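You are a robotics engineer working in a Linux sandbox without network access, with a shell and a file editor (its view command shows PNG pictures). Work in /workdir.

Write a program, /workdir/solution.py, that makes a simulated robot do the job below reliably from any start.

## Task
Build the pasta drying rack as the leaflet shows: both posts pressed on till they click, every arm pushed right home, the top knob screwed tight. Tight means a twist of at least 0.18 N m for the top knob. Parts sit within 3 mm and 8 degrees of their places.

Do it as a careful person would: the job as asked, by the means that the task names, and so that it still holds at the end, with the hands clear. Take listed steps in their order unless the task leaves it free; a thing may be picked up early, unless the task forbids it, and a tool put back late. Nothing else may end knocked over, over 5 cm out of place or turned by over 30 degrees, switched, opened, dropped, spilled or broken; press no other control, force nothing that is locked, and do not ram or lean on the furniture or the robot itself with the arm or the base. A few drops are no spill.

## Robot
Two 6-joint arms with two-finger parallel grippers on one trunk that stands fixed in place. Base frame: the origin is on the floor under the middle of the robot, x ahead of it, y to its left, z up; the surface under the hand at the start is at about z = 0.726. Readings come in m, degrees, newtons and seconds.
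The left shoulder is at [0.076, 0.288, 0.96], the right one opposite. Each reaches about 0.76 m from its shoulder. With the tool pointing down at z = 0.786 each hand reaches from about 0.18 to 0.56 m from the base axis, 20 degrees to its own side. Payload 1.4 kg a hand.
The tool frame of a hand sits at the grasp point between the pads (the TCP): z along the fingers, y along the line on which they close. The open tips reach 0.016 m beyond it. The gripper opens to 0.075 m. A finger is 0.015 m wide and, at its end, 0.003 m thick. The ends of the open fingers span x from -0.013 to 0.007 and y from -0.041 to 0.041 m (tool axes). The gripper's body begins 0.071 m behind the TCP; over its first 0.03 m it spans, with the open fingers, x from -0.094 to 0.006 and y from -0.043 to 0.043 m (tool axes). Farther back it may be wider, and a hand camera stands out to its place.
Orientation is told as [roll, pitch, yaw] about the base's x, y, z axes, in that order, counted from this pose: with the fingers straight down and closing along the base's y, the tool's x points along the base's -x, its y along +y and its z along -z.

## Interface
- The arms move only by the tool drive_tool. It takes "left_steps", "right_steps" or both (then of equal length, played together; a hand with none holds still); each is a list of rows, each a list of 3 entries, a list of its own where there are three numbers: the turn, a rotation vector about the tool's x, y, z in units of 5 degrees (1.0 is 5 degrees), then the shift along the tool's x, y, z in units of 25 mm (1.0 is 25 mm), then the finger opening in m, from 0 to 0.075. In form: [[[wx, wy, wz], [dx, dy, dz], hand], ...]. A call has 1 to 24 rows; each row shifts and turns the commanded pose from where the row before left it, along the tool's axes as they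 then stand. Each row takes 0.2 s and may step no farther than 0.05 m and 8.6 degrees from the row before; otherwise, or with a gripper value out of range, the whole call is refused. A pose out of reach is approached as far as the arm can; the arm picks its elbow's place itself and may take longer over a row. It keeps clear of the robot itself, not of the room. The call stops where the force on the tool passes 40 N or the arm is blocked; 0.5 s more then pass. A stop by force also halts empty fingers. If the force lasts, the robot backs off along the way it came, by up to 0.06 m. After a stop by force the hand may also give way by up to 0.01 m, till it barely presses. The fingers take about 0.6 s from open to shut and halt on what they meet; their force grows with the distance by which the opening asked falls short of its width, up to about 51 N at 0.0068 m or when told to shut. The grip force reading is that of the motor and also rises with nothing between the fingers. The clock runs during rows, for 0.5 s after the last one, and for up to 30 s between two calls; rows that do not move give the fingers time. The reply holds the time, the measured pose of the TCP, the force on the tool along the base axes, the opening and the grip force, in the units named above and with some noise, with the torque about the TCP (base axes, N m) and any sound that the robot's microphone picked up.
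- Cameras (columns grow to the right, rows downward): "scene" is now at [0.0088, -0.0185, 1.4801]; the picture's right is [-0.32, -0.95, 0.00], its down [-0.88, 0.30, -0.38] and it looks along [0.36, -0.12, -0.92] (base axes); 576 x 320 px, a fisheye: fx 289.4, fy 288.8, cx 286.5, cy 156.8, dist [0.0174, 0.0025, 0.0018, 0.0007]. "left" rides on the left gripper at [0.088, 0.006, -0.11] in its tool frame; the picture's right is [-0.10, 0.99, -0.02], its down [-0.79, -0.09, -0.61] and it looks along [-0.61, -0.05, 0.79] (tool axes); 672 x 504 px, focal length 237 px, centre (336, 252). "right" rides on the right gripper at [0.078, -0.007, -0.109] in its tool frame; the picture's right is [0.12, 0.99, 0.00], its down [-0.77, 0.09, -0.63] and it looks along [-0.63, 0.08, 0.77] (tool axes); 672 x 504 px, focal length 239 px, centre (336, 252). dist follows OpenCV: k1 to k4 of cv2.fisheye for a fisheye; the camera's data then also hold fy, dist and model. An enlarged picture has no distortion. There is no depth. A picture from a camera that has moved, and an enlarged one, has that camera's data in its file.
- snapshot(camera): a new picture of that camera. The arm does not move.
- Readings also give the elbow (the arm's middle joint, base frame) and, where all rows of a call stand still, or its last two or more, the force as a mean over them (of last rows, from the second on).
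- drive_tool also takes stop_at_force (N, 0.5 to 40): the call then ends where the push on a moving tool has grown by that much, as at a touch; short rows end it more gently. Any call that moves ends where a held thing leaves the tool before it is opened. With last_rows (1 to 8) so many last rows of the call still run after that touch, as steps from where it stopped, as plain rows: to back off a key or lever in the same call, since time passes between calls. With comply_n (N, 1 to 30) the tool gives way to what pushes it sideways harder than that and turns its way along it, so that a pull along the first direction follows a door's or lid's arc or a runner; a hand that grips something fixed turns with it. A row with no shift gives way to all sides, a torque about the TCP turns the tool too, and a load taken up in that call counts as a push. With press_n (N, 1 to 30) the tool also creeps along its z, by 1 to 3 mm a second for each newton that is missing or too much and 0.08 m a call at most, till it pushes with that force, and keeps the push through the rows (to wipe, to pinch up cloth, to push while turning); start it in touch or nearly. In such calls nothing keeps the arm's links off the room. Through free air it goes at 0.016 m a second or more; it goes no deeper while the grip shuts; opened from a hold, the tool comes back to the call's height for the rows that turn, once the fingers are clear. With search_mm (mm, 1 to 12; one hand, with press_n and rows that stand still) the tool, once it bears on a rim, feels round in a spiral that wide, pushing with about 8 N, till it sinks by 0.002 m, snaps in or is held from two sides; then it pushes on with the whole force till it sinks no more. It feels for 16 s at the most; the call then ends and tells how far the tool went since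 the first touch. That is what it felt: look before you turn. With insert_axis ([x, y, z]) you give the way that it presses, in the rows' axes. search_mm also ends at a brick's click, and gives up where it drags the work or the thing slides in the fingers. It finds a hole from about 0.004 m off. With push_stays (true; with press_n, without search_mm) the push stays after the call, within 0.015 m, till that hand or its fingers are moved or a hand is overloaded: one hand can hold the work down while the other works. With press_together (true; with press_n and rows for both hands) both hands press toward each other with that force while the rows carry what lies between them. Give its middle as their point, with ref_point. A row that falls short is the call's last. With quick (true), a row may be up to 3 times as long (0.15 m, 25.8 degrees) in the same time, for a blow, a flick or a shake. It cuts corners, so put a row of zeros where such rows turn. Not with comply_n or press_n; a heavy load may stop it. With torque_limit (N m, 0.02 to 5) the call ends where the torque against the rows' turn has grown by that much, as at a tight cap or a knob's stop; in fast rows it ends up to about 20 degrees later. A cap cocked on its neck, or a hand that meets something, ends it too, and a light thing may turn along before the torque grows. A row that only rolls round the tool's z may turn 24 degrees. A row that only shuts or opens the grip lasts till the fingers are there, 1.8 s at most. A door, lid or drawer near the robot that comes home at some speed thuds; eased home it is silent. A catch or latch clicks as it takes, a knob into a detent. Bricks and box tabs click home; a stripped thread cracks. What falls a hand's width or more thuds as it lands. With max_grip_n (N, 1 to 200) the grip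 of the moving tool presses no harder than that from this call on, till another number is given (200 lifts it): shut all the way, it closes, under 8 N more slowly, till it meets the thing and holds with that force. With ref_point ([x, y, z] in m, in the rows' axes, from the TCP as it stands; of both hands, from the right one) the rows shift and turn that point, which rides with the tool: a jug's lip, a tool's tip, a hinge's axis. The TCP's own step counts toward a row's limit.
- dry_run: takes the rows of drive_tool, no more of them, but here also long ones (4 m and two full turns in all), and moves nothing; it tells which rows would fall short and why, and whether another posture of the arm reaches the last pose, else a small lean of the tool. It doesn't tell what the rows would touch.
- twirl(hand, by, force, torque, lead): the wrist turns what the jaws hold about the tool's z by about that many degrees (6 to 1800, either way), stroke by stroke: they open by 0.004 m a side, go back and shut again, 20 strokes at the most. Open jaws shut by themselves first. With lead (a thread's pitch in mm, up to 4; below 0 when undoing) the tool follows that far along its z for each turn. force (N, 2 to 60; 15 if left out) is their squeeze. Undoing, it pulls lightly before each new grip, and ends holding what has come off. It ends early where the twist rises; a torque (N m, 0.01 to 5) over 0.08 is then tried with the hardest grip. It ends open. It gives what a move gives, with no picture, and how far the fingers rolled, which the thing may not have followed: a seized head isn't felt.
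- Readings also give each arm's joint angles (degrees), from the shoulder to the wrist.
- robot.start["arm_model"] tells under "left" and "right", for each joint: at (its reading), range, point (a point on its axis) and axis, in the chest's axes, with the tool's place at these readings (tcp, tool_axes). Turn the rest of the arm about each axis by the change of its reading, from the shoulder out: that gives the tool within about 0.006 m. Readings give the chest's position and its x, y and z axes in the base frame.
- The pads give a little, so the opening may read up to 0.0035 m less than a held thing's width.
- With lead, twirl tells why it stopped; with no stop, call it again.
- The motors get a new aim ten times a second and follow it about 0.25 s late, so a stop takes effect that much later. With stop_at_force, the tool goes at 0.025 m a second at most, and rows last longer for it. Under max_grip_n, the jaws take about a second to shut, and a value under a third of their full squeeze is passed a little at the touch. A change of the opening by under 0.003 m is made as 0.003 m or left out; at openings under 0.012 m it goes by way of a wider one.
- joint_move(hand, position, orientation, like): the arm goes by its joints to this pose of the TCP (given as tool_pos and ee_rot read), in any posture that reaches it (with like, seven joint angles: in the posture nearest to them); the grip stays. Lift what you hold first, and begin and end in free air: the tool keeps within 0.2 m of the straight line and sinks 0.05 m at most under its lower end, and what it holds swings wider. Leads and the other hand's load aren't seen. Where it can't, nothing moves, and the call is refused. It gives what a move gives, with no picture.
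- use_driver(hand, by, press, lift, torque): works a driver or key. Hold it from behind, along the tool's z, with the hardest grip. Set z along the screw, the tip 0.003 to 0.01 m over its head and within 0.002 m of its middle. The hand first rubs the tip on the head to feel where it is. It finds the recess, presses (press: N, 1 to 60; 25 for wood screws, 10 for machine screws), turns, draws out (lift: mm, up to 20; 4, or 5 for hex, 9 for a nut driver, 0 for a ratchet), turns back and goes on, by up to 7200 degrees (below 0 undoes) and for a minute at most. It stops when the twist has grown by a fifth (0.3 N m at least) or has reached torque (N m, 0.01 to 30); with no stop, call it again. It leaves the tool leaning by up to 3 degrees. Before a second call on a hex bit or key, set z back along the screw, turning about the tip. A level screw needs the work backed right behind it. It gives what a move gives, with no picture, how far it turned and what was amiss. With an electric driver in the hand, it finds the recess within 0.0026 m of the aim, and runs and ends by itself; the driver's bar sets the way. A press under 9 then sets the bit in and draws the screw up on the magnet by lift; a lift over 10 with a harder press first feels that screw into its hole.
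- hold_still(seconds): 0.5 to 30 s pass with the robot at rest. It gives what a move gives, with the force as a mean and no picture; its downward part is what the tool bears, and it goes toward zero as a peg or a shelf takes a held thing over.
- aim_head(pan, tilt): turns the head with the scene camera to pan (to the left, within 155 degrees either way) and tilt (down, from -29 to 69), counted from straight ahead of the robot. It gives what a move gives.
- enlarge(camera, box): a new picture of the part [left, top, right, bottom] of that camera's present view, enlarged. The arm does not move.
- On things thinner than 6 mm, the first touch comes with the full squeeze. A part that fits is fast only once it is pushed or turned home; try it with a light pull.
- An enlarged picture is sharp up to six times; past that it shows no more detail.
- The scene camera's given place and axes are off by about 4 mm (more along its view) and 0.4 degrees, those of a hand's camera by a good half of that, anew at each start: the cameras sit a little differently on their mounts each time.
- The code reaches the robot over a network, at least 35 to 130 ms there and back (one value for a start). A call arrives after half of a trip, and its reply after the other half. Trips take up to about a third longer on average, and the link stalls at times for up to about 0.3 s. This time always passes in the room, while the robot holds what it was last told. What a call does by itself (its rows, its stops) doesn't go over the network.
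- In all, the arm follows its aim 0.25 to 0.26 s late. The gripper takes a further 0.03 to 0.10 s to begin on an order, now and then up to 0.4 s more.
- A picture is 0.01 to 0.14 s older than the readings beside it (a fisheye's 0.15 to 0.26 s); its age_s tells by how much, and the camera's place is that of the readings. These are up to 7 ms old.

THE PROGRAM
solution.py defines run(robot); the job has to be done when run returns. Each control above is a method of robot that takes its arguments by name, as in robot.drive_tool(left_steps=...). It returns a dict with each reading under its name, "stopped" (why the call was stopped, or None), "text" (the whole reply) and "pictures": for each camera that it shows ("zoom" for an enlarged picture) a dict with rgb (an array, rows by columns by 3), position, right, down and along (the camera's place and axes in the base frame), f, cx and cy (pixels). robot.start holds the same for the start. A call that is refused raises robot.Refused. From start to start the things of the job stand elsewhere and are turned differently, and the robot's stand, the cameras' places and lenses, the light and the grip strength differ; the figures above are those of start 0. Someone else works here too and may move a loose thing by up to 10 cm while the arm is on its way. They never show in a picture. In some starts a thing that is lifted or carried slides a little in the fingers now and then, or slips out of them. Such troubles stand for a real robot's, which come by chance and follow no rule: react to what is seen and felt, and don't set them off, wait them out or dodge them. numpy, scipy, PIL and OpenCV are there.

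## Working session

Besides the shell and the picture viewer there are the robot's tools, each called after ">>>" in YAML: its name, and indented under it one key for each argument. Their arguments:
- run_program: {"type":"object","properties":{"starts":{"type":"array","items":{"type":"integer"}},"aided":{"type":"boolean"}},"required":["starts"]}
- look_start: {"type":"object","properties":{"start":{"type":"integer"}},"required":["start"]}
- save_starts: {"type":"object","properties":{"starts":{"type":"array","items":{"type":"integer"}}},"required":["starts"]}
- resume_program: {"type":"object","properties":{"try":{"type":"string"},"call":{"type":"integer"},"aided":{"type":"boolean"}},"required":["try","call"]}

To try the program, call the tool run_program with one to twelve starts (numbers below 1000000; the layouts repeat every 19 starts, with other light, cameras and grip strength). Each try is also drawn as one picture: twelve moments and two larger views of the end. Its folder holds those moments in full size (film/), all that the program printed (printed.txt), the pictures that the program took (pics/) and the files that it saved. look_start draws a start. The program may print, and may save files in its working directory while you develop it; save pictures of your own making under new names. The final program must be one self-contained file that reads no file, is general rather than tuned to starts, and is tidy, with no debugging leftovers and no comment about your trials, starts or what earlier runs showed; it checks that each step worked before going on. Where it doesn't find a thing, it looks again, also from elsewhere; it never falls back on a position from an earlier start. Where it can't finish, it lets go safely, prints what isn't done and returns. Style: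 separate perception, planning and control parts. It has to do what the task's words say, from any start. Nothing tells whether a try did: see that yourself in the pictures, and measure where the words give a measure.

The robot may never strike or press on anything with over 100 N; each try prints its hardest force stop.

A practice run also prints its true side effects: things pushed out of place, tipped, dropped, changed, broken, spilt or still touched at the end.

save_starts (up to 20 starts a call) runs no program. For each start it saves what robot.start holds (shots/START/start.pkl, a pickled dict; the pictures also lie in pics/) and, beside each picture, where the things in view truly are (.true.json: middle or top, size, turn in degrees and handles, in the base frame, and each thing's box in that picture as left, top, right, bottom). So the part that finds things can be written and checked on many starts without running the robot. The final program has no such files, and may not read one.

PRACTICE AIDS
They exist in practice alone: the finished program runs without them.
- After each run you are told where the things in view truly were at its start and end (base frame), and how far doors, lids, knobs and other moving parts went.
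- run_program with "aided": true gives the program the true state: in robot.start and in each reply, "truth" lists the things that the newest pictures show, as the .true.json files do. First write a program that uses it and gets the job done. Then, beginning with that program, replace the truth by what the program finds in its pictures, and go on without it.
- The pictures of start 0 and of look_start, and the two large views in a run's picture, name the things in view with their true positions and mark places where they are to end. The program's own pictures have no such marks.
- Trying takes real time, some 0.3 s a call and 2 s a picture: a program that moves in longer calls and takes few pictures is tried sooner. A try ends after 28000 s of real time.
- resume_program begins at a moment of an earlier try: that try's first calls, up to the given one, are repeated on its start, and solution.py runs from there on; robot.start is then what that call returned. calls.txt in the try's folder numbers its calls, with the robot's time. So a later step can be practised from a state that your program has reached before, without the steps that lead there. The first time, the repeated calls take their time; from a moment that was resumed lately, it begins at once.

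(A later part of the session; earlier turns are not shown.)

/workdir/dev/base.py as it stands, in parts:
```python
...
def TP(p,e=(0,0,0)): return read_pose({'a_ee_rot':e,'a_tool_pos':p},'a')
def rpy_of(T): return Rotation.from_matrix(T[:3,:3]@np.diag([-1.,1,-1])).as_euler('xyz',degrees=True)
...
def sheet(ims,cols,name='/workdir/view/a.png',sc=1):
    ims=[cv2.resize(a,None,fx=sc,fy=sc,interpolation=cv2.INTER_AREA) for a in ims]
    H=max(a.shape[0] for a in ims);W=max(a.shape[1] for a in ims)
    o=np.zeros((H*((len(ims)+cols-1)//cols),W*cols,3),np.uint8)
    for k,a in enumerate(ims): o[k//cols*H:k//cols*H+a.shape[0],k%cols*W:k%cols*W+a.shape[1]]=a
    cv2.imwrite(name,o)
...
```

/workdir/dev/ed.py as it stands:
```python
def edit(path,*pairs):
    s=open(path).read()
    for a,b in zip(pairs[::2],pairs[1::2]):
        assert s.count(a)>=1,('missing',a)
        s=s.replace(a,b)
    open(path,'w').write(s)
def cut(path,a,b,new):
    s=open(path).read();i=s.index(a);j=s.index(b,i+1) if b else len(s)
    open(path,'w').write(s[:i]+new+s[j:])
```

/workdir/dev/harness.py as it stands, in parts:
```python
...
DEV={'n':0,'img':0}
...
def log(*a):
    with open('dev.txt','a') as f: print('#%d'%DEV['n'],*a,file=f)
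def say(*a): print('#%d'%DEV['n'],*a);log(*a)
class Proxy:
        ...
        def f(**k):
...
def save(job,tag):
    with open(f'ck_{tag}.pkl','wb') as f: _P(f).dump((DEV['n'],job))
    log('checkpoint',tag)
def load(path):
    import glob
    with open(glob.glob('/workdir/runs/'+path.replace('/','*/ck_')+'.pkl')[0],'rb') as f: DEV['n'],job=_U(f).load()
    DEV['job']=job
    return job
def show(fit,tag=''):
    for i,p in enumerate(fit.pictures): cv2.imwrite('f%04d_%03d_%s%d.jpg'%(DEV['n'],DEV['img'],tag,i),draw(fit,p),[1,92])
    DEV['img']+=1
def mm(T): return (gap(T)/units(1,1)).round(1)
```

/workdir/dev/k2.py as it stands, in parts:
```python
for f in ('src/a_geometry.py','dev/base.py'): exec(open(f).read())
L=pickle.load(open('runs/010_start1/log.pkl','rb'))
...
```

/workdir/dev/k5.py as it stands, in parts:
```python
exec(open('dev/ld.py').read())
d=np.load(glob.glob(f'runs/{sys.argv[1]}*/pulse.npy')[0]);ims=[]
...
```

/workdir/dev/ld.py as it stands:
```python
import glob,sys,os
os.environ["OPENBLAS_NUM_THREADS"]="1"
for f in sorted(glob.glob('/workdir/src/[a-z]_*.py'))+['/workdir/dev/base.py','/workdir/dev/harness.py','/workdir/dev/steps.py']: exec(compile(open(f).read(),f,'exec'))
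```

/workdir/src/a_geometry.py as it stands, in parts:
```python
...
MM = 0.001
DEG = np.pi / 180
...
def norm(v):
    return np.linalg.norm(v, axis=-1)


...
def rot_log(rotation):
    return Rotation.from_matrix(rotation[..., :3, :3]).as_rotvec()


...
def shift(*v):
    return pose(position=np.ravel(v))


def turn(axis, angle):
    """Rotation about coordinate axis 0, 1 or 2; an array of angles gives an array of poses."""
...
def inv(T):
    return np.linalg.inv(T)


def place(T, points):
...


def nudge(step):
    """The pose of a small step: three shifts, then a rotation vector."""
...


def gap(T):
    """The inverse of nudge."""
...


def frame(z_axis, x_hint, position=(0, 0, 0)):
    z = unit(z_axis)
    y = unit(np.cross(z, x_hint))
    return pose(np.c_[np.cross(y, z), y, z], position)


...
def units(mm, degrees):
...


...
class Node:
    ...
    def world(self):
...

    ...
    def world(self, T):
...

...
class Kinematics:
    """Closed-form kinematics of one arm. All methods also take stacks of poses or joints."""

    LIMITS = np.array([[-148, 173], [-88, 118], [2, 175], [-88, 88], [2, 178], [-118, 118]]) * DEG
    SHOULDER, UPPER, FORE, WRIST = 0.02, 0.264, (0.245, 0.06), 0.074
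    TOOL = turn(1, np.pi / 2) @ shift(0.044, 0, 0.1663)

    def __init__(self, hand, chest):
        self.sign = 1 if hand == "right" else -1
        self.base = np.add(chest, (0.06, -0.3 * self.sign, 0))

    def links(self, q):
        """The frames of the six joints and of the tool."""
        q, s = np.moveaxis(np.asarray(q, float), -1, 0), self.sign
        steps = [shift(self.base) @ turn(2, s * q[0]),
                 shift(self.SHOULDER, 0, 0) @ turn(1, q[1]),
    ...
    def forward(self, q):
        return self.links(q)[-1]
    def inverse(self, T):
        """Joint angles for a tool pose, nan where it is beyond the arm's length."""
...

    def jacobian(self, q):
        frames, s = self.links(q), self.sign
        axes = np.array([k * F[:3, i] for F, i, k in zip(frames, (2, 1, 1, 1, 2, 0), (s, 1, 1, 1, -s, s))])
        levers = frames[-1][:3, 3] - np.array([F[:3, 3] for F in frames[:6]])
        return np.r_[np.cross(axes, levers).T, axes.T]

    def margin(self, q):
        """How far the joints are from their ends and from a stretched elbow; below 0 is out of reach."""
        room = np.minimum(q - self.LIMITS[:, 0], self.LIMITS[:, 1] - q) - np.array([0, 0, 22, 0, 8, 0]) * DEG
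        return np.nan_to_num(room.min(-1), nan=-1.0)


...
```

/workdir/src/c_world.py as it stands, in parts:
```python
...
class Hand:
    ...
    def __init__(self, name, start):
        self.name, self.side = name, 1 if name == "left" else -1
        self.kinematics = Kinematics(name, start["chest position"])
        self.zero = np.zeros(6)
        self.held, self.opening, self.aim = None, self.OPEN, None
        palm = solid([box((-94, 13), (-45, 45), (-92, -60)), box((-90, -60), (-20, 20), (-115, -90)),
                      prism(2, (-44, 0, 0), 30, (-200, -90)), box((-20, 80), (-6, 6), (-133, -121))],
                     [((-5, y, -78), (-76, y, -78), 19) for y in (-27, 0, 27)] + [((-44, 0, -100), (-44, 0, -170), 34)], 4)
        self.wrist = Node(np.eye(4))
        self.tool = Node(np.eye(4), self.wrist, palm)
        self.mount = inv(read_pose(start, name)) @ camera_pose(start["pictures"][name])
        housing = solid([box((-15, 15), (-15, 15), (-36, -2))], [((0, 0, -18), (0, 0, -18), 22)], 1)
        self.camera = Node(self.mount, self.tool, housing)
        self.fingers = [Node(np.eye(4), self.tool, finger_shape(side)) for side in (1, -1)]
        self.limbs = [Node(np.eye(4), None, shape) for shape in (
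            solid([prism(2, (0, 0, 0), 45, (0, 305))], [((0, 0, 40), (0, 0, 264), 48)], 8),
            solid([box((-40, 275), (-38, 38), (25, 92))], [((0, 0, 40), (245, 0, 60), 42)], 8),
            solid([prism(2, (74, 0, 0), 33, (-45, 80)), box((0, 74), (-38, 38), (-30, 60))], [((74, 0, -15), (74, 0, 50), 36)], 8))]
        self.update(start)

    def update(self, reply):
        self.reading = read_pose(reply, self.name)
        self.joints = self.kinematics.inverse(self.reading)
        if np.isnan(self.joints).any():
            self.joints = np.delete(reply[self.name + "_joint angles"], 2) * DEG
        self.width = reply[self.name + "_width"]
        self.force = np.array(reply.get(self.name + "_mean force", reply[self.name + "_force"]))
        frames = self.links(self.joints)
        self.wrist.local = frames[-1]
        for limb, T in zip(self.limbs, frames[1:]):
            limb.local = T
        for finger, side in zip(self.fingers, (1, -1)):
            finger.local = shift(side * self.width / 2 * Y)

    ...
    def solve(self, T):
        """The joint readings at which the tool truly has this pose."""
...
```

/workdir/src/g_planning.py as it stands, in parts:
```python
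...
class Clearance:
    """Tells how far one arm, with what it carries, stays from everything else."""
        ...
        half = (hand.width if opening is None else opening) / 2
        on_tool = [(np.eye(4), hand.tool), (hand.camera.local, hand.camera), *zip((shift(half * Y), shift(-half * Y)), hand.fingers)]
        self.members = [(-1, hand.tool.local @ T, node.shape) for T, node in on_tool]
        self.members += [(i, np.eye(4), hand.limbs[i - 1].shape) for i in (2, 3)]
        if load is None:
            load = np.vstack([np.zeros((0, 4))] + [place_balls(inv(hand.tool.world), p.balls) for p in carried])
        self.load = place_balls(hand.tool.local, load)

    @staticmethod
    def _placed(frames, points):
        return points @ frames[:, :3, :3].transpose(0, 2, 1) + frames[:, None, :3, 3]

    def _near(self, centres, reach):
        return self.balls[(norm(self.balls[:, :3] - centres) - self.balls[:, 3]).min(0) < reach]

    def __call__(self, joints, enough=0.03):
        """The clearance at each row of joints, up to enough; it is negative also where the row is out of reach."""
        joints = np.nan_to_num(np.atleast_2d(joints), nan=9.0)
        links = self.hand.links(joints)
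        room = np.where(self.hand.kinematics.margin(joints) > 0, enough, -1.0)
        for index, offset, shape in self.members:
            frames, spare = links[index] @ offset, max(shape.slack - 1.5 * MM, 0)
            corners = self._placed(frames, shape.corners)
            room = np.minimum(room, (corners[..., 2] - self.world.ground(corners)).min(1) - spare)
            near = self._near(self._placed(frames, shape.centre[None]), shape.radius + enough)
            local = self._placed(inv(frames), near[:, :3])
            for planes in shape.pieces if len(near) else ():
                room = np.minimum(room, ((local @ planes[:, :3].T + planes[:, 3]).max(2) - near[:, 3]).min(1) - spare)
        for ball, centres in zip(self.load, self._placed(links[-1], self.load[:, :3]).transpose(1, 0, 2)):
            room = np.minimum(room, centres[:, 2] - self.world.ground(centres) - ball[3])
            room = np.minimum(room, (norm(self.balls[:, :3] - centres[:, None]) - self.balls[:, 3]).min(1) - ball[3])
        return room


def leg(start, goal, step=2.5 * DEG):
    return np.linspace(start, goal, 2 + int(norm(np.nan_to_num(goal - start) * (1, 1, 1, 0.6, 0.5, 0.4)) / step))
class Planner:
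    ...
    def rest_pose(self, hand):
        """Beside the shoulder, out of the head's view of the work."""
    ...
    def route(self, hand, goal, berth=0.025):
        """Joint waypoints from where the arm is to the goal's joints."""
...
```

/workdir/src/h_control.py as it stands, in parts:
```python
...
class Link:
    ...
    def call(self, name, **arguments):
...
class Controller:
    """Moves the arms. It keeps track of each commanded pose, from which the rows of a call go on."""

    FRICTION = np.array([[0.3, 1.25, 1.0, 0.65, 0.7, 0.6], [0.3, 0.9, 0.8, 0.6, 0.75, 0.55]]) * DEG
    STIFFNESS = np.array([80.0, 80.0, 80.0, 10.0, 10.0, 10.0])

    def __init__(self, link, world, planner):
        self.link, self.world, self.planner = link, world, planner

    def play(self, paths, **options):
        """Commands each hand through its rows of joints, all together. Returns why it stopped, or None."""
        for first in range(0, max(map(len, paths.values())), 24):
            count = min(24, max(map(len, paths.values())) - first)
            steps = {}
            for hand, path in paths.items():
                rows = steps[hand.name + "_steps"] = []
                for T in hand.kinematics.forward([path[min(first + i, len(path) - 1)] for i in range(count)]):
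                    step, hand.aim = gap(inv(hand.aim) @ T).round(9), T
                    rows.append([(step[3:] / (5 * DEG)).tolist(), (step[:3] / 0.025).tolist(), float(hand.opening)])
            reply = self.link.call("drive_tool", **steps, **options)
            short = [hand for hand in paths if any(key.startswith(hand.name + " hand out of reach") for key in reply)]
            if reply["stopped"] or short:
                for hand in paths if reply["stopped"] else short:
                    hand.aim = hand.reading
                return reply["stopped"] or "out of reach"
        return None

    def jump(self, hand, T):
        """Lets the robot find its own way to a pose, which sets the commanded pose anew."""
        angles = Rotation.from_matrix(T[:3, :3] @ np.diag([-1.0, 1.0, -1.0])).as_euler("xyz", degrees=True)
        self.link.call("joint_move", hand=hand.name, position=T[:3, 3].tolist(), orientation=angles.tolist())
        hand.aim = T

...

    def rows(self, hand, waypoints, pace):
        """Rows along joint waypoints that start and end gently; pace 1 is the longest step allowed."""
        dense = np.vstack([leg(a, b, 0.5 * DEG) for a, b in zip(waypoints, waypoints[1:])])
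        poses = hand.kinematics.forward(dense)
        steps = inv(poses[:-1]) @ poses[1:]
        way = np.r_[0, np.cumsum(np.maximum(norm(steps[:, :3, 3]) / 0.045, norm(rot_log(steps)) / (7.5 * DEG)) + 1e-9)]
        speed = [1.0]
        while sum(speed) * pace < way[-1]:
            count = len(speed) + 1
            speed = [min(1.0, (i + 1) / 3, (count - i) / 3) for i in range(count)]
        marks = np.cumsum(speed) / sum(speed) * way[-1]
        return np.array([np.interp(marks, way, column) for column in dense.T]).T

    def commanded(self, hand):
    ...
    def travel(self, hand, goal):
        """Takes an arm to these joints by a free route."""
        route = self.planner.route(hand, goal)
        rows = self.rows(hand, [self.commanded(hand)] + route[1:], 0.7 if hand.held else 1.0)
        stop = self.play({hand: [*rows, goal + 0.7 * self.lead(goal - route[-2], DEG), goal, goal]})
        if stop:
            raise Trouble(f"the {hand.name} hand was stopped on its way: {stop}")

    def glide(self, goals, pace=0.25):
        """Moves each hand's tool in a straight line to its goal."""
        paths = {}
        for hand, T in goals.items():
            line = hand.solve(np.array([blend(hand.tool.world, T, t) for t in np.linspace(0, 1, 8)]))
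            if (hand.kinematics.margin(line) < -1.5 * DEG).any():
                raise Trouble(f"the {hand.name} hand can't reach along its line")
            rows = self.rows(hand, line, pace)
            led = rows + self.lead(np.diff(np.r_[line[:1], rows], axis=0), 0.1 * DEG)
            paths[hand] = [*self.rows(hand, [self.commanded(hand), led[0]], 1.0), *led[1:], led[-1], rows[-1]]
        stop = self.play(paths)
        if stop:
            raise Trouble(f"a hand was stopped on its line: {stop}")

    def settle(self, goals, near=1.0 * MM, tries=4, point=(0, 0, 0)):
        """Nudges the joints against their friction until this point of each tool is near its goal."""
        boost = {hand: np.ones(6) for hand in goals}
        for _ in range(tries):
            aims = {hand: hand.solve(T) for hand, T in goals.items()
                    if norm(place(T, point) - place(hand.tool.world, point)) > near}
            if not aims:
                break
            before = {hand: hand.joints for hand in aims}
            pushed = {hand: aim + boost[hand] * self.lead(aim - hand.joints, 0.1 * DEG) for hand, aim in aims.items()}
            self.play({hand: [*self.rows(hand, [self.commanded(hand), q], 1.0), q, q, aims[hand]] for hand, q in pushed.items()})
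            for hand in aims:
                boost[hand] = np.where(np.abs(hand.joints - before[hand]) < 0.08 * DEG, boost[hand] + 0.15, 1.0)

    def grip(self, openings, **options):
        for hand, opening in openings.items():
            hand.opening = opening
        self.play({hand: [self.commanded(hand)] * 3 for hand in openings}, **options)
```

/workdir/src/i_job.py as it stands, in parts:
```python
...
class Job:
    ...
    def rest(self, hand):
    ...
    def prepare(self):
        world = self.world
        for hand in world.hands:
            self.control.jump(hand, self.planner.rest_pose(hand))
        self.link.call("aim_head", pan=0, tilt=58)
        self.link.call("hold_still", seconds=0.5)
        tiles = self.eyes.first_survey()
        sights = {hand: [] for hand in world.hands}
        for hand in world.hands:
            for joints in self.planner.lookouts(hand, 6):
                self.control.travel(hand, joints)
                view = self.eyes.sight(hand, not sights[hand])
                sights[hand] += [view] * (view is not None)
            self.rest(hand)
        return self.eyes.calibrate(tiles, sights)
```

```bash
cd /workdir && cat > dev/t.py <<'EOF'
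def run(robot):
    Proxy(robot);job=load('011/cal');w=job.world;c=job.control
    L,R=w.hands
    c.travel(R,R.solve(TP((0.40,-0.3,0.9),(0,0,0))))
    def sync(h,q):
        T=h.kinematics.forward(q)
        r=job.link.call('joint_move',hand=h.name,position=T[:3,3].tolist(),orientation=rpy_of(T).tolist(),like=np.insert(q/DEG,2,0).tolist());h.aim=T
    def go(rows,**k):
        job.link.call('drive_tool',right_steps=[[list(r[:3]),list(r[3:]),0.075] for r in rows]+[[[0,0,0],[0,0,0],0.075]]*12,**k)
        return np.r_[R.force.round(1)]
    sync(R,R.joints);sync(R,R.joints);q=R.joints
    o=[]
    for k in range(8): sync(R,q);o.append(go([]))
    say('sync',np.array(o).T)
    for name,r,kw in (('tiny',[0,0,0,0,0.004,0],{}),('1mm',[0,0,0,0,0.04,0],{}),('rot',[0,0,0.04,0,0,0],{}),('quick',[0,0,0,0,0.04,0],{'quick':True}),('saf',[0,0,0,0,0.04,0],{'stop_at_force':30})):
        sync(R,q);r=np.array(r,float)
        say(name,np.array([go([r,-r],**kw) for k in range(10)]).T,(R.joints-q)/DEG)
EOF
dev/mk
```

```text
(no output)
```

>>> resume_program:
  try: "011_start0"
  call: 40

```text
start 0: the program ran to its end; ended at 285 s after 74 calls; force stops 0; side effects: none; picture: runs/020_start0/film.png
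truly, at the start (base frame, m): rack foot middle [0.36, -0.001, 0.751], turned -114.0 degrees; six-sided hub middle [0.606, -0.023, 0.743], turned -156.0 degrees; drying arm middle [0.446, 0.141, 0.749], turned 167.0 degrees; drying arm middle [0.455, 0.178, 0.749], turned 167.0 degrees; drying arm middle [0.464, 0.216, 0.749], turned 167.0 degrees; drying arm middle [0.473, 0.254, 0.749], turned 167.0 degrees; drying arm middle [0.482, 0.292, 0.749], turned 167.0 degrees; drying arm middle [0.491, 0.329, 0.749], turned 167.0 degrees; six-sided hub middle [0.503, -0.329, 0.747], turned -67.0 degrees; drying arm middle [0.377, -0.147, 0.749], turned 167.0 degrees; drying arm middle [0.368, -0.185, 0.749], turned 167.0 degrees; drying arm middle [0.359, -0.222, 0.749], turned 167.0 degrees; drying arm middle [0.35, -0.26, 0.749], turned 167.0 degrees; drying arm middle [0.341, -0.298, 0.749], turned 167.0 degrees; drying arm middle [0.332, -0.336, 0.749], turned 167.0 degrees; long post middle [0.524, -0.03, 0.748], turned 167.0 degrees
truly, at the end (base frame, m): rack foot middle [0.36, -0.001, 0.751], turned -114.0 degrees; six-sided hub middle [0.606, -0.023, 0.743], turned -156.0 degrees; drying arm middle [0.446, 0.141, 0.749], turned 167.0 degrees; drying arm middle [0.455, 0.178, 0.749], turned 167.0 degrees; drying arm middle [0.464, 0.216, 0.749], turned 167.0 degrees; drying arm middle [0.473, 0.254, 0.749], turned 167.0 degrees; drying arm middle [0.482, 0.292, 0.749], turned 167.0 degrees; drying arm middle [0.491, 0.329, 0.749], turned 167.0 degrees; six-sided hub middle [0.503, -0.329, 0.747], turned -67.0 degrees; drying arm middle [0.377, -0.147, 0.749], turned 167.0 degrees; drying arm middle [0.368, -0.185, 0.749], turned 167.0 degrees; drying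 arm middle [0.359, -0.222, 0.749], turned 167.0 degrees; drying arm middle [0.35, -0.26, 0.749], turned 167.0 degrees; drying arm middle [0.341, -0.298, 0.749], turned 167.0 degrees; drying arm middle [0.332, -0.336, 0.749], turned 167.0 degrees; long post middle [0.524, -0.03, 0.748], turned 167.0 degrees
#59 sync [[-0.5 -0.2 -0.3 -0.3 -0.3 -0.4 -0.3 -0.2]
 [-0.3 -0.1 -0.2  0.1 -0.1  0.  -0.2 -0. ]
 [-0.1 -0.2  0.  -0.1 -0.2 -0.1 -0.1 -0.1]]
#70 tiny [[ 0.3  0.3 -1.3 -1.8  0.3  0.2  0.6  2.4  0.6  0.5]
 [-0.   0.1  0.  -0.   0.  -0.1  0.1 -0.1  0.   0. ]
 [ 0.1  0.2 -0.3 -0.6  0.1  0.1  0.2  0.8  0.5  0.3]] [-0.041  0.024 -0.035  0.013  0.001  0.059]
#81 1mm [[ 0.2  0.1  0.3  1.8  0.2  0.3  0.1  0.3  0.2 -1.4]
 [ 0.  -0.1 -0.2 -0.  -0.2 -0.1 -0.  -0.  -0.1 -0.1]
 [-0.1  0.  -0.2  0.6  0.   0.2  0.1  0.  -0.  -0.5]] [-0.04  -0.02   0.03  -0.009  0.001  0.06 ]
#92 rot [[ 0.4  0.1  0.   0.8  0.   0.3  0.3  1.9  0.7  0.7]
 [-0.1  0.   0.2  0.2  0.1  0.  -0.1  0.1 -0.   0.1]
 [ 0.2 -0.   0.1  0.4  0.1  0.  -0.1  0.5  0.3  0.5]] [-0.04   0.002 -0.002  0.002  0.001  0.06 ]
#103 quick [[-1.4  0.3  0.1  0.2  0.   0.6  0.1  0.   0.6  0.2]
 [ 0.1 -0.1 -0.1  0.1 -0.3  0.1  0.1  0.  -0.1 -0. ]
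 [-0.6  0.  -0.1 -0.   0.1  0.3  0.   0.1  0.4  0.1]] [-0.04  -0.003 -0.019  0.023  0.001  0.06 ]
#114 saf [[-1.2  0.3  0.2  0.2  0.7  0.6  0.5  0.5 -0.1 -1.6]
 [-0.2 -0.2 -0.1 -0.   0.2 -0.2 -0.1 -0.1 -0.  -0.1]
 [-0.6  0.1 -0.  -0.   0.5  0.3  0.4  0.4  0.  -0.3]] [ 0.    -0.027  0.017  0.01   0.     0.   ]
```

```bash
cd /workdir && cat > dev/t.py <<'EOF'
def run(robot):
    Proxy(robot);job=load('011/cal');w=job.world;c=job.control
    L,R=w.hands
    c.travel(R,R.solve(TP((0.40,-0.3,0.9),(0,0,0))))
    def sync(h,q):
        T=h.kinematics.forward(q)
        r=job.link.call('joint_move',hand=h.name,position=T[:3,3].tolist(),orientation=rpy_of(T).tolist(),like=np.insert(q/DEG,2,0).tolist());h.aim=T
    def go(rows,**k):
        job.link.call('drive_tool',right_steps=[[list(r[:3]),list(r[3:]),0.075] for r in rows]+[[[0,0,0],[0,0,0],0.075]]*8,**k)
        return np.r_[R.force.round(1),((R.reading-R.aim)[:3,3]/MM).round(1)]
    sync(R,R.joints);sync(R,R.joints);q=R.joints
    for name,r,kw in (('y20',[0,0,0,0,0.8,0],{}),('x20',[0,0,0,0.8,0,0],{}),('mix',[0.5,0.5,0.4,0.8,0.5,0.3],{})):
        sync(R,q);r=np.array(r,float);z=0*r
        b=gap(inv(nudge(np.r_[r[3:]*0.025,r[:3]*5*DEG])));b=np.r_[b[3:]/5/DEG,b[:3]/0.025]
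        o=[go([r,z,z,b],**kw) for k in range(12)];o.append(go([]));sync(R,q);o.append(go([]))
        say(name);print(np.array(o).T)
EOF
dev/mk
```

```text
(no output)
```

>>> resume_program:
  try: "011_start0"
  call: 40

```text
start 0: the program ran to its end; ended at 207 s after 51 calls; force stops 0; side effects: none; picture: runs/021_start0/film.png
truly, at the start (base frame, m): rack foot middle [0.36, -0.001, 0.751], turned -114.0 degrees; six-sided hub middle [0.606, -0.023, 0.743], turned -156.0 degrees; drying arm middle [0.446, 0.141, 0.749], turned 167.0 degrees; drying arm middle [0.455, 0.178, 0.749], turned 167.0 degrees; drying arm middle [0.464, 0.216, 0.749], turned 167.0 degrees; drying arm middle [0.473, 0.254, 0.749], turned 167.0 degrees; drying arm middle [0.482, 0.292, 0.749], turned 167.0 degrees; drying arm middle [0.491, 0.329, 0.749], turned 167.0 degrees; six-sided hub middle [0.503, -0.329, 0.747], turned -67.0 degrees; drying arm middle [0.377, -0.147, 0.749], turned 167.0 degrees; drying arm middle [0.368, -0.185, 0.749], turned 167.0 degrees; drying arm middle [0.359, -0.222, 0.749], turned 167.0 degrees; drying arm middle [0.35, -0.26, 0.749], turned 167.0 degrees; drying arm middle [0.341, -0.298, 0.749], turned 167.0 degrees; drying arm middle [0.332, -0.336, 0.749], turned 167.0 degrees; long post middle [0.524, -0.03, 0.748], turned 167.0 degrees
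truly, at the end (base frame, m): rack foot middle [0.36, -0.001, 0.751], turned -114.0 degrees; six-sided hub middle [0.606, -0.023, 0.743], turned -156.0 degrees; drying arm middle [0.446, 0.141, 0.749], turned 167.0 degrees; drying arm middle [0.455, 0.178, 0.749], turned 167.0 degrees; drying arm middle [0.464, 0.216, 0.749], turned 167.0 degrees; drying arm middle [0.473, 0.254, 0.749], turned 167.0 degrees; drying arm middle [0.482, 0.292, 0.749], turned 167.0 degrees; drying arm middle [0.491, 0.329, 0.749], turned 167.0 degrees; six-sided hub middle [0.503, -0.329, 0.747], turned -67.0 degrees; drying arm middle [0.377, -0.147, 0.749], turned 167.0 degrees; drying arm middle [0.368, -0.185, 0.749], turned 167.0 degrees; drying arm middle [0.359, -0.222, 0.749], turned 167.0 degrees; drying arm middle [0.35, -0.26, 0.749], turned 167.0 degrees; drying arm middle [0.341, -0.298, 0.749], turned 167.0 degrees; drying arm middle [0.332, -0.336, 0.749], turned 167.0 degrees; long post middle [0.524, -0.03, 0.748], turned 167.0 degrees
#59 y20
[[ 2.9  0.6  0.6  1.   1.1  2.3 -1.1 -3.1 -0.5 -2.8  0.1 -1.4 -1.3 -1.7]
 [ 0.8  0.9  0.6  0.8  0.8  0.6  0.6  0.6  0.7  0.5  0.7  0.8  0.7  0.9]
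 [ 1.2  0.3  0.2  0.4  0.4  0.8 -0.5 -1.1  0.  -0.8 -0.3 -0.6 -0.5 -0.7]
 [ 0.1  0.   0.   0.1  0.1 -1.4 -1.1 -1.5 -1.  -1.5 -1.3 -1.4 -1.4 -1.4]
 [ 2.3  2.1  2.9  2.5  3.   1.8  3.6  2.8  1.4  2.2  3.3  2.1  2.1  2.1]
 [-0.1 -0.1 -0.1 -0.2 -0.2 -0.6 -0.8 -0.8 -1.  -0.8 -0.7 -0.7 -0.7 -0.7]]
#75 x20
[[-6.4 -6.7 -6.2 -6.  -6.1 -6.2 -6.4 -6.8 -6.7 -6.6 -6.6 -6.2 -6.2 -6.1]
 [ 0.8  1.1  0.6  0.6  0.8  0.5  0.8  0.4  0.1  0.2  0.1  0.   0.1  0. ]
 [-1.4 -1.6 -1.4 -1.2 -1.4 -1.3 -1.4 -1.4 -1.3 -1.4 -1.5 -1.2 -1.4 -1.3]
 [-3.9 -3.5 -1.9 -1.4 -2.9 -3.  -2.2 -2.8 -3.3 -2.  -2.6 -1.2 -1.2 -1.1]
 [ 1.9  1.2  1.3  1.3  1.2  1.3  0.6  0.5  1.4  1.1  1.1  1.4  1.4  1.2]
 [-0.5  0.6  1.6  1.4  1.7  2.6  2.7 -0.3 -0.3 -0.1  1.6  3.   3.   2.6]]
#91 mix
[[-5.2 -5.9 -5.4 -6.3 -4.7 -5.7 -5.  -4.7 -4.6 -5.2 -5.8 -4.8 -5.5 -5.8]
 [ 0.9  0.4  0.5  0.8  0.9  0.4  0.5  0.6  0.8  0.7  0.6  0.5  0.7  0.7]
 [-1.  -1.  -1.  -1.1 -0.8 -1.6 -1.3 -1.2 -0.6 -1.7 -1.7 -1.7 -1.6 -1.6]
 [-0.9  0.  -0.2 -2.3  1.  -1.4  0.1 -3.7 -3.1 -3.9 -1.4 -5.3 -5.3 -3.8]
 [ 1.8 -0.6  0.5  0.9  1.5  0.7  0.3  0.7  0.  -1.2  1.4  1.7  1.7  1.6]
 [ 2.7  2.4  2.7  0.2  2.9  1.8  2.8 -0.  -0.5 -1.2 -0.  -2.8 -2.8 -1.4]]
```

```bash
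cd /workdir && cat > dev/t.py <<'EOF'
def run(robot):
    Proxy(robot);job=load('011/cal');w=job.world;c=job.control
    rng=np.random.default_rng(1);data=[]
    def sync(h,q):
        T=h.kinematics.forward(q)
        r=job.link.call('joint_move',hand=h.name,position=T[:3,3].tolist(),orientation=rpy_of(T).tolist(),like=np.insert(q/DEG,2,0).tolist());h.aim=T
    for h in w.hands:
        P=[shift(rng.uniform(0.25,0.62),h.side*rng.uniform(-0.1,0.4),rng.uniform(0.82,1.0))@turn(2,a)@turn(1,rng.uniform(0,70)*DEG)@turn(2,-a+rng.uniform(-2,2))@turn(1,np.pi) for a in rng.uniform(-3.14,3.14,600)]
        Q=h.solve(np.array(P));Q=Q[h.kinematics.margin(Q)>6*DEG];Q=list(Q[Clearance(w,h)(Q,0.06)>=0.06][:18])
        while Q:
            q=Q.pop(int(np.argmin([norm(x-h.joints) for x in Q])))
            try:
                c.travel(h,q);sync(h,q);s=rng.choice([-1,1],6)*3*DEG;s[2]=-s[1]
                for a,b in ((q,q+s),(q+s,q-s*0.5)):
                    c.play({h:list(np.linspace(a,b,6)[1:])+[b]})
                    data.append([h.side,*b,*h.joints,*np.sign(b-a)])
            except Trouble as e: say(e)
        job.rest(h)
    np.save('fr.npy',data)
EOF
dev/mk
```

```text
(no output)
```

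>>> resume_program:
  try: "011_start0"
  call: 40

```text
start 0: the program ran to its end; ended at 362 s after 147 calls; force stops 0; side effects: none; picture: runs/022_start0/film.png
truly, at the start (base frame, m): rack foot middle [0.36, -0.001, 0.751], turned -114.0 degrees; six-sided hub middle [0.606, -0.023, 0.743], turned -156.0 degrees; drying arm middle [0.446, 0.141, 0.749], turned 167.0 degrees; drying arm middle [0.455, 0.178, 0.749], turned 167.0 degrees; drying arm middle [0.464, 0.216, 0.749], turned 167.0 degrees; drying arm middle [0.473, 0.254, 0.749], turned 167.0 degrees; drying arm middle [0.482, 0.292, 0.749], turned 167.0 degrees; drying arm middle [0.491, 0.329, 0.749], turned 167.0 degrees; six-sided hub middle [0.503, -0.329, 0.747], turned -67.0 degrees; drying arm middle [0.377, -0.147, 0.749], turned 167.0 degrees; drying arm middle [0.368, -0.185, 0.749], turned 167.0 degrees; drying arm middle [0.359, -0.222, 0.749], turned 167.0 degrees; drying arm middle [0.35, -0.26, 0.749], turned 167.0 degrees; drying arm middle [0.341, -0.298, 0.749], turned 167.0 degrees; drying arm middle [0.332, -0.336, 0.749], turned 167.0 degrees; long post middle [0.524, -0.03, 0.748], turned 167.0 degrees
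truly, at the end (base frame, m): rack foot middle [0.36, -0.001, 0.751], turned -114.0 degrees; six-sided hub middle [0.606, -0.023, 0.743], turned -156.0 degrees; drying arm middle [0.446, 0.141, 0.749], turned 167.0 degrees; drying arm middle [0.455, 0.178, 0.749], turned 167.0 degrees; drying arm middle [0.464, 0.216, 0.749], turned 167.0 degrees; drying arm middle [0.473, 0.254, 0.749], turned 167.0 degrees; drying arm middle [0.482, 0.292, 0.749], turned 167.0 degrees; drying arm middle [0.491, 0.329, 0.749], turned 167.0 degrees; six-sided hub middle [0.503, -0.329, 0.747], turned -67.0 degrees; drying arm middle [0.377, -0.147, 0.749], turned 167.0 degrees; drying arm middle [0.368, -0.185, 0.749], turned 167.0 degrees; drying arm middle [0.359, -0.222, 0.749], turned 167.0 degrees; drying arm middle [0.35, -0.26, 0.749], turned 167.0 degrees; drying arm middle [0.341, -0.298, 0.749], turned 167.0 degrees; drying arm middle [0.332, -0.336, 0.749], turned 167.0 degrees; long post middle [0.524, -0.03, 0.748], turned 167.0 degrees
```

```bash
cd /workdir && cat > dev/k6.py <<'EOF'
exec(open('dev/ld.py').read())
d=np.load('runs/022_start0/fr.npy');ims=[]
def loads(k,q):
    F=k.links(q);s=k.sign
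    axes=np.array([kk*f[:3,i] for f,i,kk in zip(F,(2,1,1,1,2,0),(s,1,1,1,-s,s))])
    masses=[(1,place(F[1],[0,0,0.13]),1.3),(2,place(F[2],[0.12,0,0.05]),0.9),(3,place(F[3],[0.05,0,0.02]),0.45),(5,place(F[6],[-0.035,0,-0.1]),0.9)]
    return np.array([sum(axes[j]@np.cross(p-F[j][:3,3],-9.81*m*Z) for i,p,m in masses if i>=j) for j in range(6)])
K={1:Kinematics('left',(0,0,.96)),-1:Kinematics('right',(0,0,.96))}
G=np.array([loads(K[r[0]],r[7:13]) for r in d]);e=(d[:,1:7]-d[:,7:13])/DEG;s=d[:,13:19]
for j in range(6):
    im=np.full((400,420,3),255,np.uint8);g=G[:,j] if j else G[:,1];sx=200/np.abs(g).max();sy=60
    for v in np.arange(-3,3.1,1): cv2.line(im,(0,int(200+v*sy)),(420,int(200+v*sy)),(210,210,210) if v else (0,0,0))
    cv2.line(im,(210,0),(210,400),(0,0,0))
    for x,y,sg,side in zip(g,e[:,j],s[:,j],d[:,0]): cv2.circle(im,(int(210+x*sx),int(200-y*sy)),4,(255,0,0) if sg<0 else (0,0,255),-1 if side>0 else 1)
    cv2.putText(im,'J%d max %.1f Nm'%(j+1,np.abs(g).max()),(5,15),0,0.5,(0,0,0));ims.append(im)
    for side in (1,-1):
        m=d[:,0]==side;A=np.c_[s[:,j],s[:,j]*np.abs(g),g][m];x=np.linalg.lstsq(A,e[m,j],rcond=None)[0];print(j+1,side,x,(e[m,j]-A@x).std().round(2))
sheet(ims,3)
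d=np.loadtxt('runs/022_start0/jl.txt')
def res(x):
    Kinematics.SHOULDER,Kinematics.UPPER,Kinematics.FORE,Kinematics.WRIST=x[0],x[1],x[2:4],x[4];Kinematics.TOOL=turn(1,np.pi/2)@shift(x[5],0,x[6])
    return np.concatenate([(Kinematics('left' if r[1]>0 else 'right',r[27:30]+x[7:10]*(1,r[1],1)).forward(r[21:27]*DEG)[:3,3]-p)/MM for r,p in zip(d,P)])
P=[Kinematics('left' if r[1]>0 else 'right',r[27:30]).forward(r[9:15])[:3,3] for r in d]
x0=np.array([.02,.264,.245,.06,.074,.044,.1663,0,0,0]);print(res(x0).std());r=least_squares(res,x0);print(r.x*1e3,r.fun.std())
EOF
python dev/k6.py
```

```text
1 1 [ 0.469 -0.008 -0.   ] 0.09
1 -1 [ 0.621 -0.028 -0.002] 0.12
2 1 [ 0.191  0.134 -0.023] 0.23
2 -1 [ 0.471  0.095 -0.012] 0.19
3 1 [-0.148  0.249 -0.025] 0.38
3 -1 [ 0.523  0.109 -0.05 ] 0.33
4 1 [ 0.551  0.245 -0.008] 0.26
4 -1 [ 0.764  0.603 -0.077] 0.22
5 1 [ 0.719  0.616 -0.372] 0.1
5 -1 [ 0.667  0.823 -0.271] 0.11
6 1 [ 0.549 -0.677  0.54 ] 0.17
6 -1 [ 0.739 -1.658  1.226] 0.2
0.24120060585362998
[ 20.023 263.928 245.06   59.911  73.956  44.008 166.275   0.222   0.003   0.115] 0.2189457208778604
```

View /workdir/view/a.png

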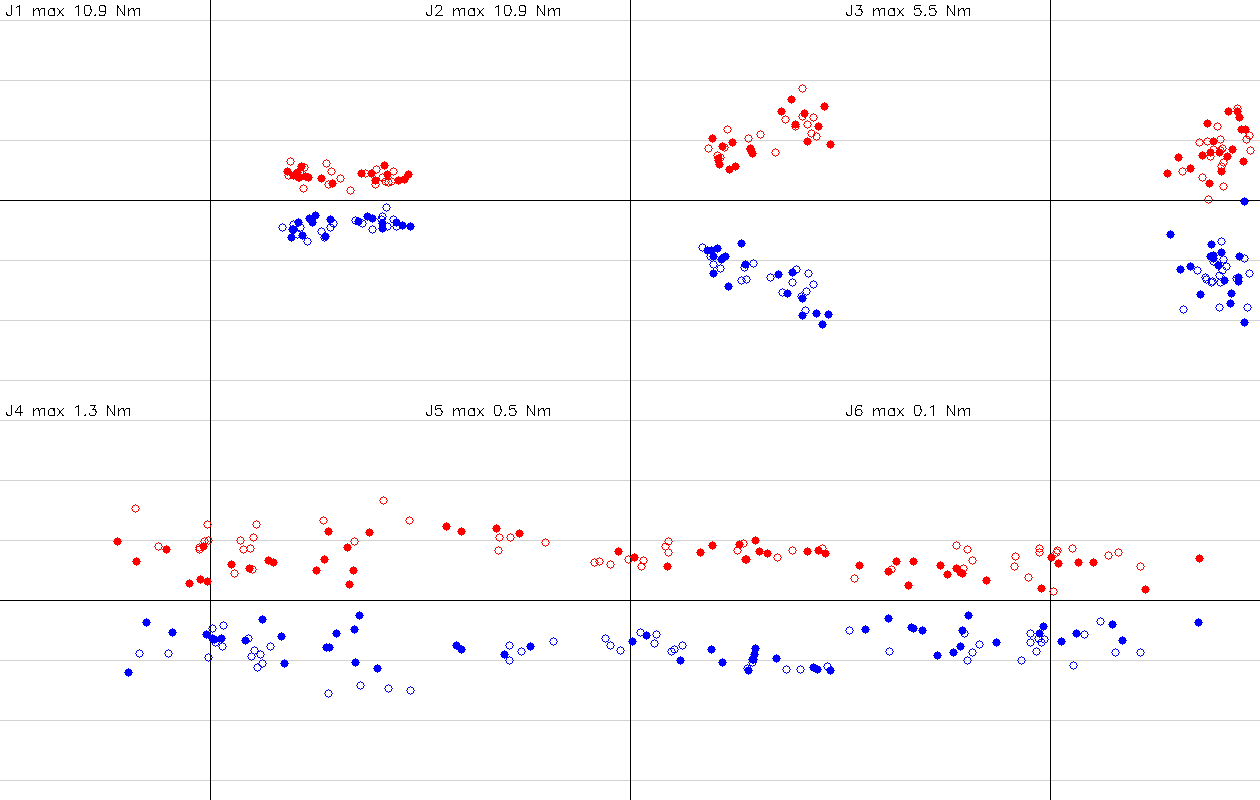

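```bash
cd /workdir && python - <<'EOF'
exec(open('dev/ed.py').read())
cut('src/a_geometry.py','    def jacobian(self, q):','    def margin(','''    def jacobian(self, q, point=None):
        """How the tool, or a point that rides with it, shifts and turns with each joint."""
        frames, s = self.links(q), self.sign
        axes = np.array([k * F[:3, i] for F, i, k in zip(frames, (2, 1, 1, 1, 2, 0), (s, 1, 1, 1, -s, s))])
        levers = (frames[-1][:3, 3] if point is None else point) - np.array([F[:3, 3] for F in frames[:6]])
        return np.r_[np.cross(axes, levers).T, axes.T]

    def weight(self, q):
        """The torque that the arm's own weight puts on each joint."""
        frames = self.links(q)
        return sum(-9.81 * mass * self.jacobian(q, place(frames[link], at))[2] * (np.arange(6) <= link)
                   for link, at, mass in self.MASSES)

''')
edit('src/a_geometry.py','''shift(0.044, 0, 0.1663)
''','''shift(0.044, 0, 0.1663)
    MASSES = ((1, (0, 0, 0.13), 1.3), (2, (0.12, 0, 0.05), 0.9), (3, (0.05, 0, 0.02), 0.45), (6, (-0.035, 0, -0.1), 0.9))
''')
edit('src/c_world.py','''        self.joints = self.kinematics.inverse(self.reading)
        if np.isnan(self.joints).any():
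            self.joints = np.delete(reply[self.name + "_joint angles"], 2) * DEG
''','''        rounded, grain = np.delete(reply[self.name + "_joint angles"], 2) * DEG, units(0.1, 0.1)
        slopes = np.r_[self.kinematics.jacobian(rounded) / grain[:, None], np.eye(6) / grain[3]]
        misses = np.r_[difference(self.reading, self.kinematics.forward(rounded)) / grain, np.zeros(6)]
        self.joints = rounded + np.linalg.lstsq(slopes, misses, rcond=None)[0]
''','''        self.zero = np.zeros(6)
''','''        self.zero = np.zeros(6)
        self.stiction = np.tile([2.2, 1.4, 1.0, 1.3, 1.4, 1.25], (2, 1))
''')
edit('src/a_geometry.py','''def frame(z_axis''','''def difference(A, B):
    """The shift and the turn that take pose B to pose A, in the axes that both are given in."""
    return np.r_[A[:3, 3] - B[:3, 3], rot_log(A @ inv(B))]


def frame(z_axis''')
cut('src/h_control.py','    FRICTION =','    STIFFNESS','    FRICTION = np.array([0.43, 0.38, 0.5, 0.62, 0.66, 0.6]) * DEG\n')
cut('src/h_control.py','    def jump(','    def rows(','''    def jump(self, hand, joints):
        """Lets the robot find its own way to these joints, which sets the commanded pose anew."""
        T = hand.kinematics.forward(joints)
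        angles = Rotation.from_matrix(T[:3, :3] @ np.diag([-1.0, 1.0, -1.0])).as_euler("xyz", degrees=True)
        self.link.call("joint_move", hand=hand.name, position=T[:3, 3].tolist(), orientation=angles.tolist(),
                       like=np.insert(joints / DEG, 2, 0).tolist())
        hand.aim = T

    def lead(self, hand, joints, ways):
        """How far the command has to run ahead of joints that move these ways (-1 to 1), against friction and sag."""
        load = hand.kinematics.weight(joints) / self.STIFFNESS
        return (self.FRICTION + 0.15 * np.abs(load)) * ways - 0.025 * load

''')
edit('src/h_control.py','goal + 0.7 * self.lead(goal - route[-2], DEG)','goal + self.lead(hand, goal, np.clip((goal - route[-2]) / DEG, -0.7, 0.7))',
'''            led = rows + self.lead(np.diff(np.r_[line[:1], rows], axis=0), 0.1 * DEG)
''','''            ways = np.clip(np.diff(np.r_[line[:1], rows], axis=0) / (0.1 * DEG), -1, 1)
            led = [q + self.lead(hand, q, way) for q, way in zip(rows, ways)]
''')
cut('src/h_control.py','    def settle(','    def grip(','''    def correction(self, hand, T, point, leeway):
        """How far a tool is from its goal, in leeways, and the joint steps that best make up for it.

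        point is a frame that rides with the tool; leeway holds what it may be off along and round its axes.
        """
        now, R = hand.tool.world @ point, (T @ point)[:3, :3]
        weigh = block_diag(R.T, R.T) / leeway[:, None]
        slopes, miss = weigh @ hand.kinematics.jacobian(hand.joints, now[:3, 3]), weigh @ difference(T @ point, now)
        options = []
        for used in itertools.product((0, 1), repeat=6):
            step = np.linalg.lstsq(np.r_[slopes * used, np.diag(0.1 * norm(slopes.T))], np.r_[miss, np.zeros(6)], rcond=None)[0]
            scatter = norm(slopes.T) * (self.SCATTER * used + 0.1 * np.abs(step))
            options.append((np.hypot(norm(miss - slopes @ step), norm(scatter)), step * used))
        return norm(miss), min(options[1:], key=lambda option: option[0])[1]

    def settle(self, goals, leeway=units(1.5, 2), points=None, tries=10):
        """Taps single joints over their friction until each tool is within the leeway of its goal."""
        for _ in range(tries):
            fixes = {hand: self.correction(hand, T, points[hand] if points else np.eye(4), leeway) for hand, T in goals.items()}
            steps = {hand: step for hand, (miss, step) in fixes.items() if miss > 1}
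            if not steps:
                return True
            before, paths = {hand: hand.joints for hand in steps}, {}
            for hand, step in steps.items():
                q, ways = hand.joints, np.sign(step) * np.where(step > 0, *hand.stiction)
                tap, calm = q + self.lead(hand, q, ways) + 1.3 * step, q + step + self.lead(hand, q, 0)
                paths[hand] = [*self.rows(hand, [self.commanded(hand), tap], 3.0), tap, calm]
            self.play(paths)
            for hand, step in steps.items():
                went = (hand.joints - before[hand]) * np.sign(step)
                lack = np.where(went < 0.04 * DEG, np.maximum(np.abs(step), 0.13 * DEG), 0.6 * (np.abs(step) - went))
                change = np.clip(lack / (self.lead(hand, hand.joints, 1) - self.lead(hand, hand.joints, 0)), -0.3, 0.4)
                hand.stiction = np.clip(hand.stiction + change * np.array([step > 0, step < 0]), 0.3, 4)
                log('tap', hand.name[0], '%.1f' % fixes[hand][0], (step / DEG).round(2), ((hand.joints - before[hand]) / DEG).round(2))
        return False

''')
edit('src/h_control.py','''        speed = [1.0]
''','''        speed = [1.0 if pace <= 1 else 1 / pace]
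''')
edit('src/i_job.py','self.control.jump(hand, self.planner.rest_pose(hand))','self.control.jump(hand, hand.solve(self.planner.rest_pose(hand)))')
edit('dev/harness.py',"    DEV['job']=job\n","    DEV['job']=job\n    for h in job.world.hands:\n        if not hasattr(h,'stiction'): h.stiction=np.tile([2.2, 1.4, 1.0, 1.3, 1.4, 1.25], (2, 1))\n")
EOF
cat > dev/t.py <<'EOF'
def run(robot):
    Proxy(robot);job=load('011/cal');w=job.world;c=job.control
    L,R=w.hands;rng=np.random.default_rng(1)
    base={L:TP((0.40,0.16,0.93),(0,-35,-90)),R:TP((0.45,-0.15,0.9),(0,30,90))}
    for h in base: c.travel(h,h.solve(base[h]));c.jump(h,h.joints);say(h.joints/DEG)
    pts={L:shift(0.06,0,0.04)@turn(1,60*DEG),R:shift(-0.07,0,0.05)@turn(1,-55*DEG)}
    for k in range(12):
        g={h:shift(rng.normal(0,4*MM,3))@base[h] for h in base}
        c.glide(g);o=[]
        for h in base:
            n=DEV['n'];o+=[mm(inv(g[h]@pts[h])@h.tool.world@pts[h])[:3]];c.settle({h:g[h]},units((0.5,0.5,1.5),2),pts,15);o+=[DEV['n']-n]
        say(*o)
    for h in base: say(h.stiction)
EOF
dev/mk
```

```text
(no output)
```

>>> resume_program:
  try: "011_start0"
  call: 40

```text
start 0: the program crashed; ended at 84 s after 2 calls; force stops 0; side effects: none; picture: runs/023_start0/film.png
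truly, at the start (base frame, m): rack foot middle [0.36, -0.001, 0.751], turned -114.0 degrees; six-sided hub middle [0.606, -0.023, 0.743], turned -156.0 degrees; drying arm middle [0.446, 0.141, 0.749], turned 167.0 degrees; drying arm middle [0.455, 0.178, 0.749], turned 167.0 degrees; drying arm middle [0.464, 0.216, 0.749], turned 167.0 degrees; drying arm middle [0.473, 0.254, 0.749], turned 167.0 degrees; drying arm middle [0.482, 0.292, 0.749], turned 167.0 degrees; drying arm middle [0.491, 0.329, 0.749], turned 167.0 degrees; six-sided hub middle [0.503, -0.329, 0.747], turned -67.0 degrees; drying arm middle [0.377, -0.147, 0.749], turned 167.0 degrees; drying arm middle [0.368, -0.185, 0.749], turned 167.0 degrees; drying arm middle [0.359, -0.222, 0.749], turned 167.0 degrees; drying arm middle [0.35, -0.26, 0.749], turned 167.0 degrees; drying arm middle [0.341, -0.298, 0.749], turned 167.0 degrees; drying arm middle [0.332, -0.336, 0.749], turned 167.0 degrees; long post middle [0.524, -0.03, 0.748], turned 167.0 degrees
truly, at the end (base frame, m): rack foot middle [0.36, -0.001, 0.751], turned -114.0 degrees; six-sided hub middle [0.606, -0.023, 0.743], turned -156.0 degrees; drying arm middle [0.446, 0.141, 0.749], turned 167.0 degrees; drying arm middle [0.455, 0.178, 0.749], turned 167.0 degrees; drying arm middle [0.464, 0.216, 0.749], turned 167.0 degrees; drying arm middle [0.473, 0.254, 0.749], turned 167.0 degrees; drying arm middle [0.482, 0.292, 0.749], turned 167.0 degrees; drying arm middle [0.491, 0.329, 0.749], turned 167.0 degrees; six-sided hub middle [0.503, -0.329, 0.747], turned -67.0 degrees; drying arm middle [0.377, -0.147, 0.749], turned 167.0 degrees; drying arm middle [0.368, -0.185, 0.749], turned 167.0 degrees; drying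 arm middle [0.359, -0.222, 0.749], turned 167.0 degrees; drying arm middle [0.35, -0.26, 0.749], turned 167.0 degrees; drying arm middle [0.341, -0.298, 0.749], turned 167.0 degrees; drying arm middle [0.332, -0.336, 0.749], turned 167.0 degrees; long post middle [0.524, -0.03, 0.748], turned 167.0 degrees
#42 [ 12.856  14.836  99.688  55.966  55.599 -74.174]
Traceback (most recent call last):
  File "solution.py", line 1635, in run
    for h in base: c.travel(h,h.solve(base[h]));c.jump(h,h.joints);say(h.joints/DEG)
                   ~~~~~~~~^^^^^^^^^^^^^^^^^^^^
  File "solution.py", line 1430, in travel
    route = self.planner.route(hand, goal)
  File "solution.py", line 1244, in route
    raise Trouble(f"the {hand.name} hand can't get there")
<run_path>.Trouble: the right hand can't get there
```

```bash
cd /workdir && grep tap runs/023*/dev.txt | tail -32
```

```text
(no output)
```

```bash
cd /workdir && python - <<'EOF'
exec(open('dev/ed.py').read())
cut('src/h_control.py','    def play(','    def jump(','''    @staticmethod
    def strides(hand, path):
        """The steps between rows of joints, where 1 is the longest that a row may take."""
        poses = hand.kinematics.forward(path)
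        steps = inv(poses[:-1]) @ poses[1:]
        return np.maximum(norm(steps[:, :3, 3]) / 0.045, norm(rot_log(steps)) / (7.5 * DEG)) + 1e-9

    def play(self, paths, **options):
        """Commands each hand through its rows of joints, all together. Returns why it stopped, or None."""
        count = max(map(len, paths.values()))
        paths = {hand: np.array([self.commanded(hand), *path] + [path[-1]] * (count - len(path))) for hand, path in paths.items()}
        pieces = np.ceil(np.max([self.strides(*item) for item in paths.items()], 0) / 1.03).astype(int)
        steps = {}
        for hand, path in paths.items():
            rows = steps[hand.name + "_steps"] = []
            for T in hand.kinematics.forward(np.vstack([np.linspace(a, b, n + 1)[1:] for a, b, n in zip(path, path[1:], pieces)])):
                step, hand.aim = gap(inv(hand.aim) @ T).round(9), T
                rows.append([(step[3:] / (5 * DEG)).tolist(), (step[:3] / 0.025).tolist(), float(hand.opening)])
        for first in range(0, pieces.sum(), 24):
            reply = self.link.call("drive_tool", **{key: rows[first:first + 24] for key, rows in steps.items()}, **options)
            if reply["stopped"] or any("hand out of reach" in key for key in reply):
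                for hand in paths:
                    hand.aim = hand.reading
                return reply["stopped"] or "out of reach"
        return None

''')
edit('src/h_control.py','''        poses = hand.kinematics.forward(dense)
        steps = inv(poses[:-1]) @ poses[1:]
        way = np.r_[0, np.cumsum(np.maximum(norm(steps[:, :3, 3]) / 0.045, norm(rot_log(steps)) / (7.5 * DEG)) + 1e-9)]
        speed = [1.0 if pace <= 1 else 1 / pace]
''','''        way, speed = np.r_[0, np.cumsum(self.strides(hand, dense))], [1.0]
''','[*self.rows(hand, [self.commanded(hand), tap], 3.0), tap, calm]','[tap, tap, calm]','[*self.rows(hand, [self.commanded(hand), led[0]], 1.0), *led[1:], led[-1], rows[-1]]','[*led, led[-1], rows[-1]]')
edit('dev/t.py','(0.40,0.16,0.93)','(0.40,0.25,0.93)','(0.45,-0.15,0.9),(0,30,90)','(0.42,-0.15,0.92),(0,-30,90)')
EOF
dev/mk; python -c "
exec(open('dev/ld.py').read())
job=load('011/cal');w=job.world;L,R=w.hands
for h,T in ((L,TP((0.40,0.25,0.93),(0,-35,-90))),(R,TP((0.42,-0.15,0.92),(0,-30,90))),(R,TP((0.42,-0.15,0.92),(0,30,-90)))): q=h.solve(T);print(q/DEG,Clearance(w,h)(q),T[:3,2],T[:3,0])"
```

```text
[ -1.822  16.187  97.662  66.536  53.925 -92.497] [0.03] [ 0.    -0.574 -0.819] [-0.     0.819 -0.574]
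[ 16.991  21.781  92.579  55.675  62.916 -72.535] [0.03] [ 0.     0.5   -0.866] [-0.    -0.866 -0.5  ]
[  5.309  23.164 100.816  52.6    61.708  94.134] [0.03] [-0.     0.5   -0.866] [-0.     0.866  0.5  ]
```

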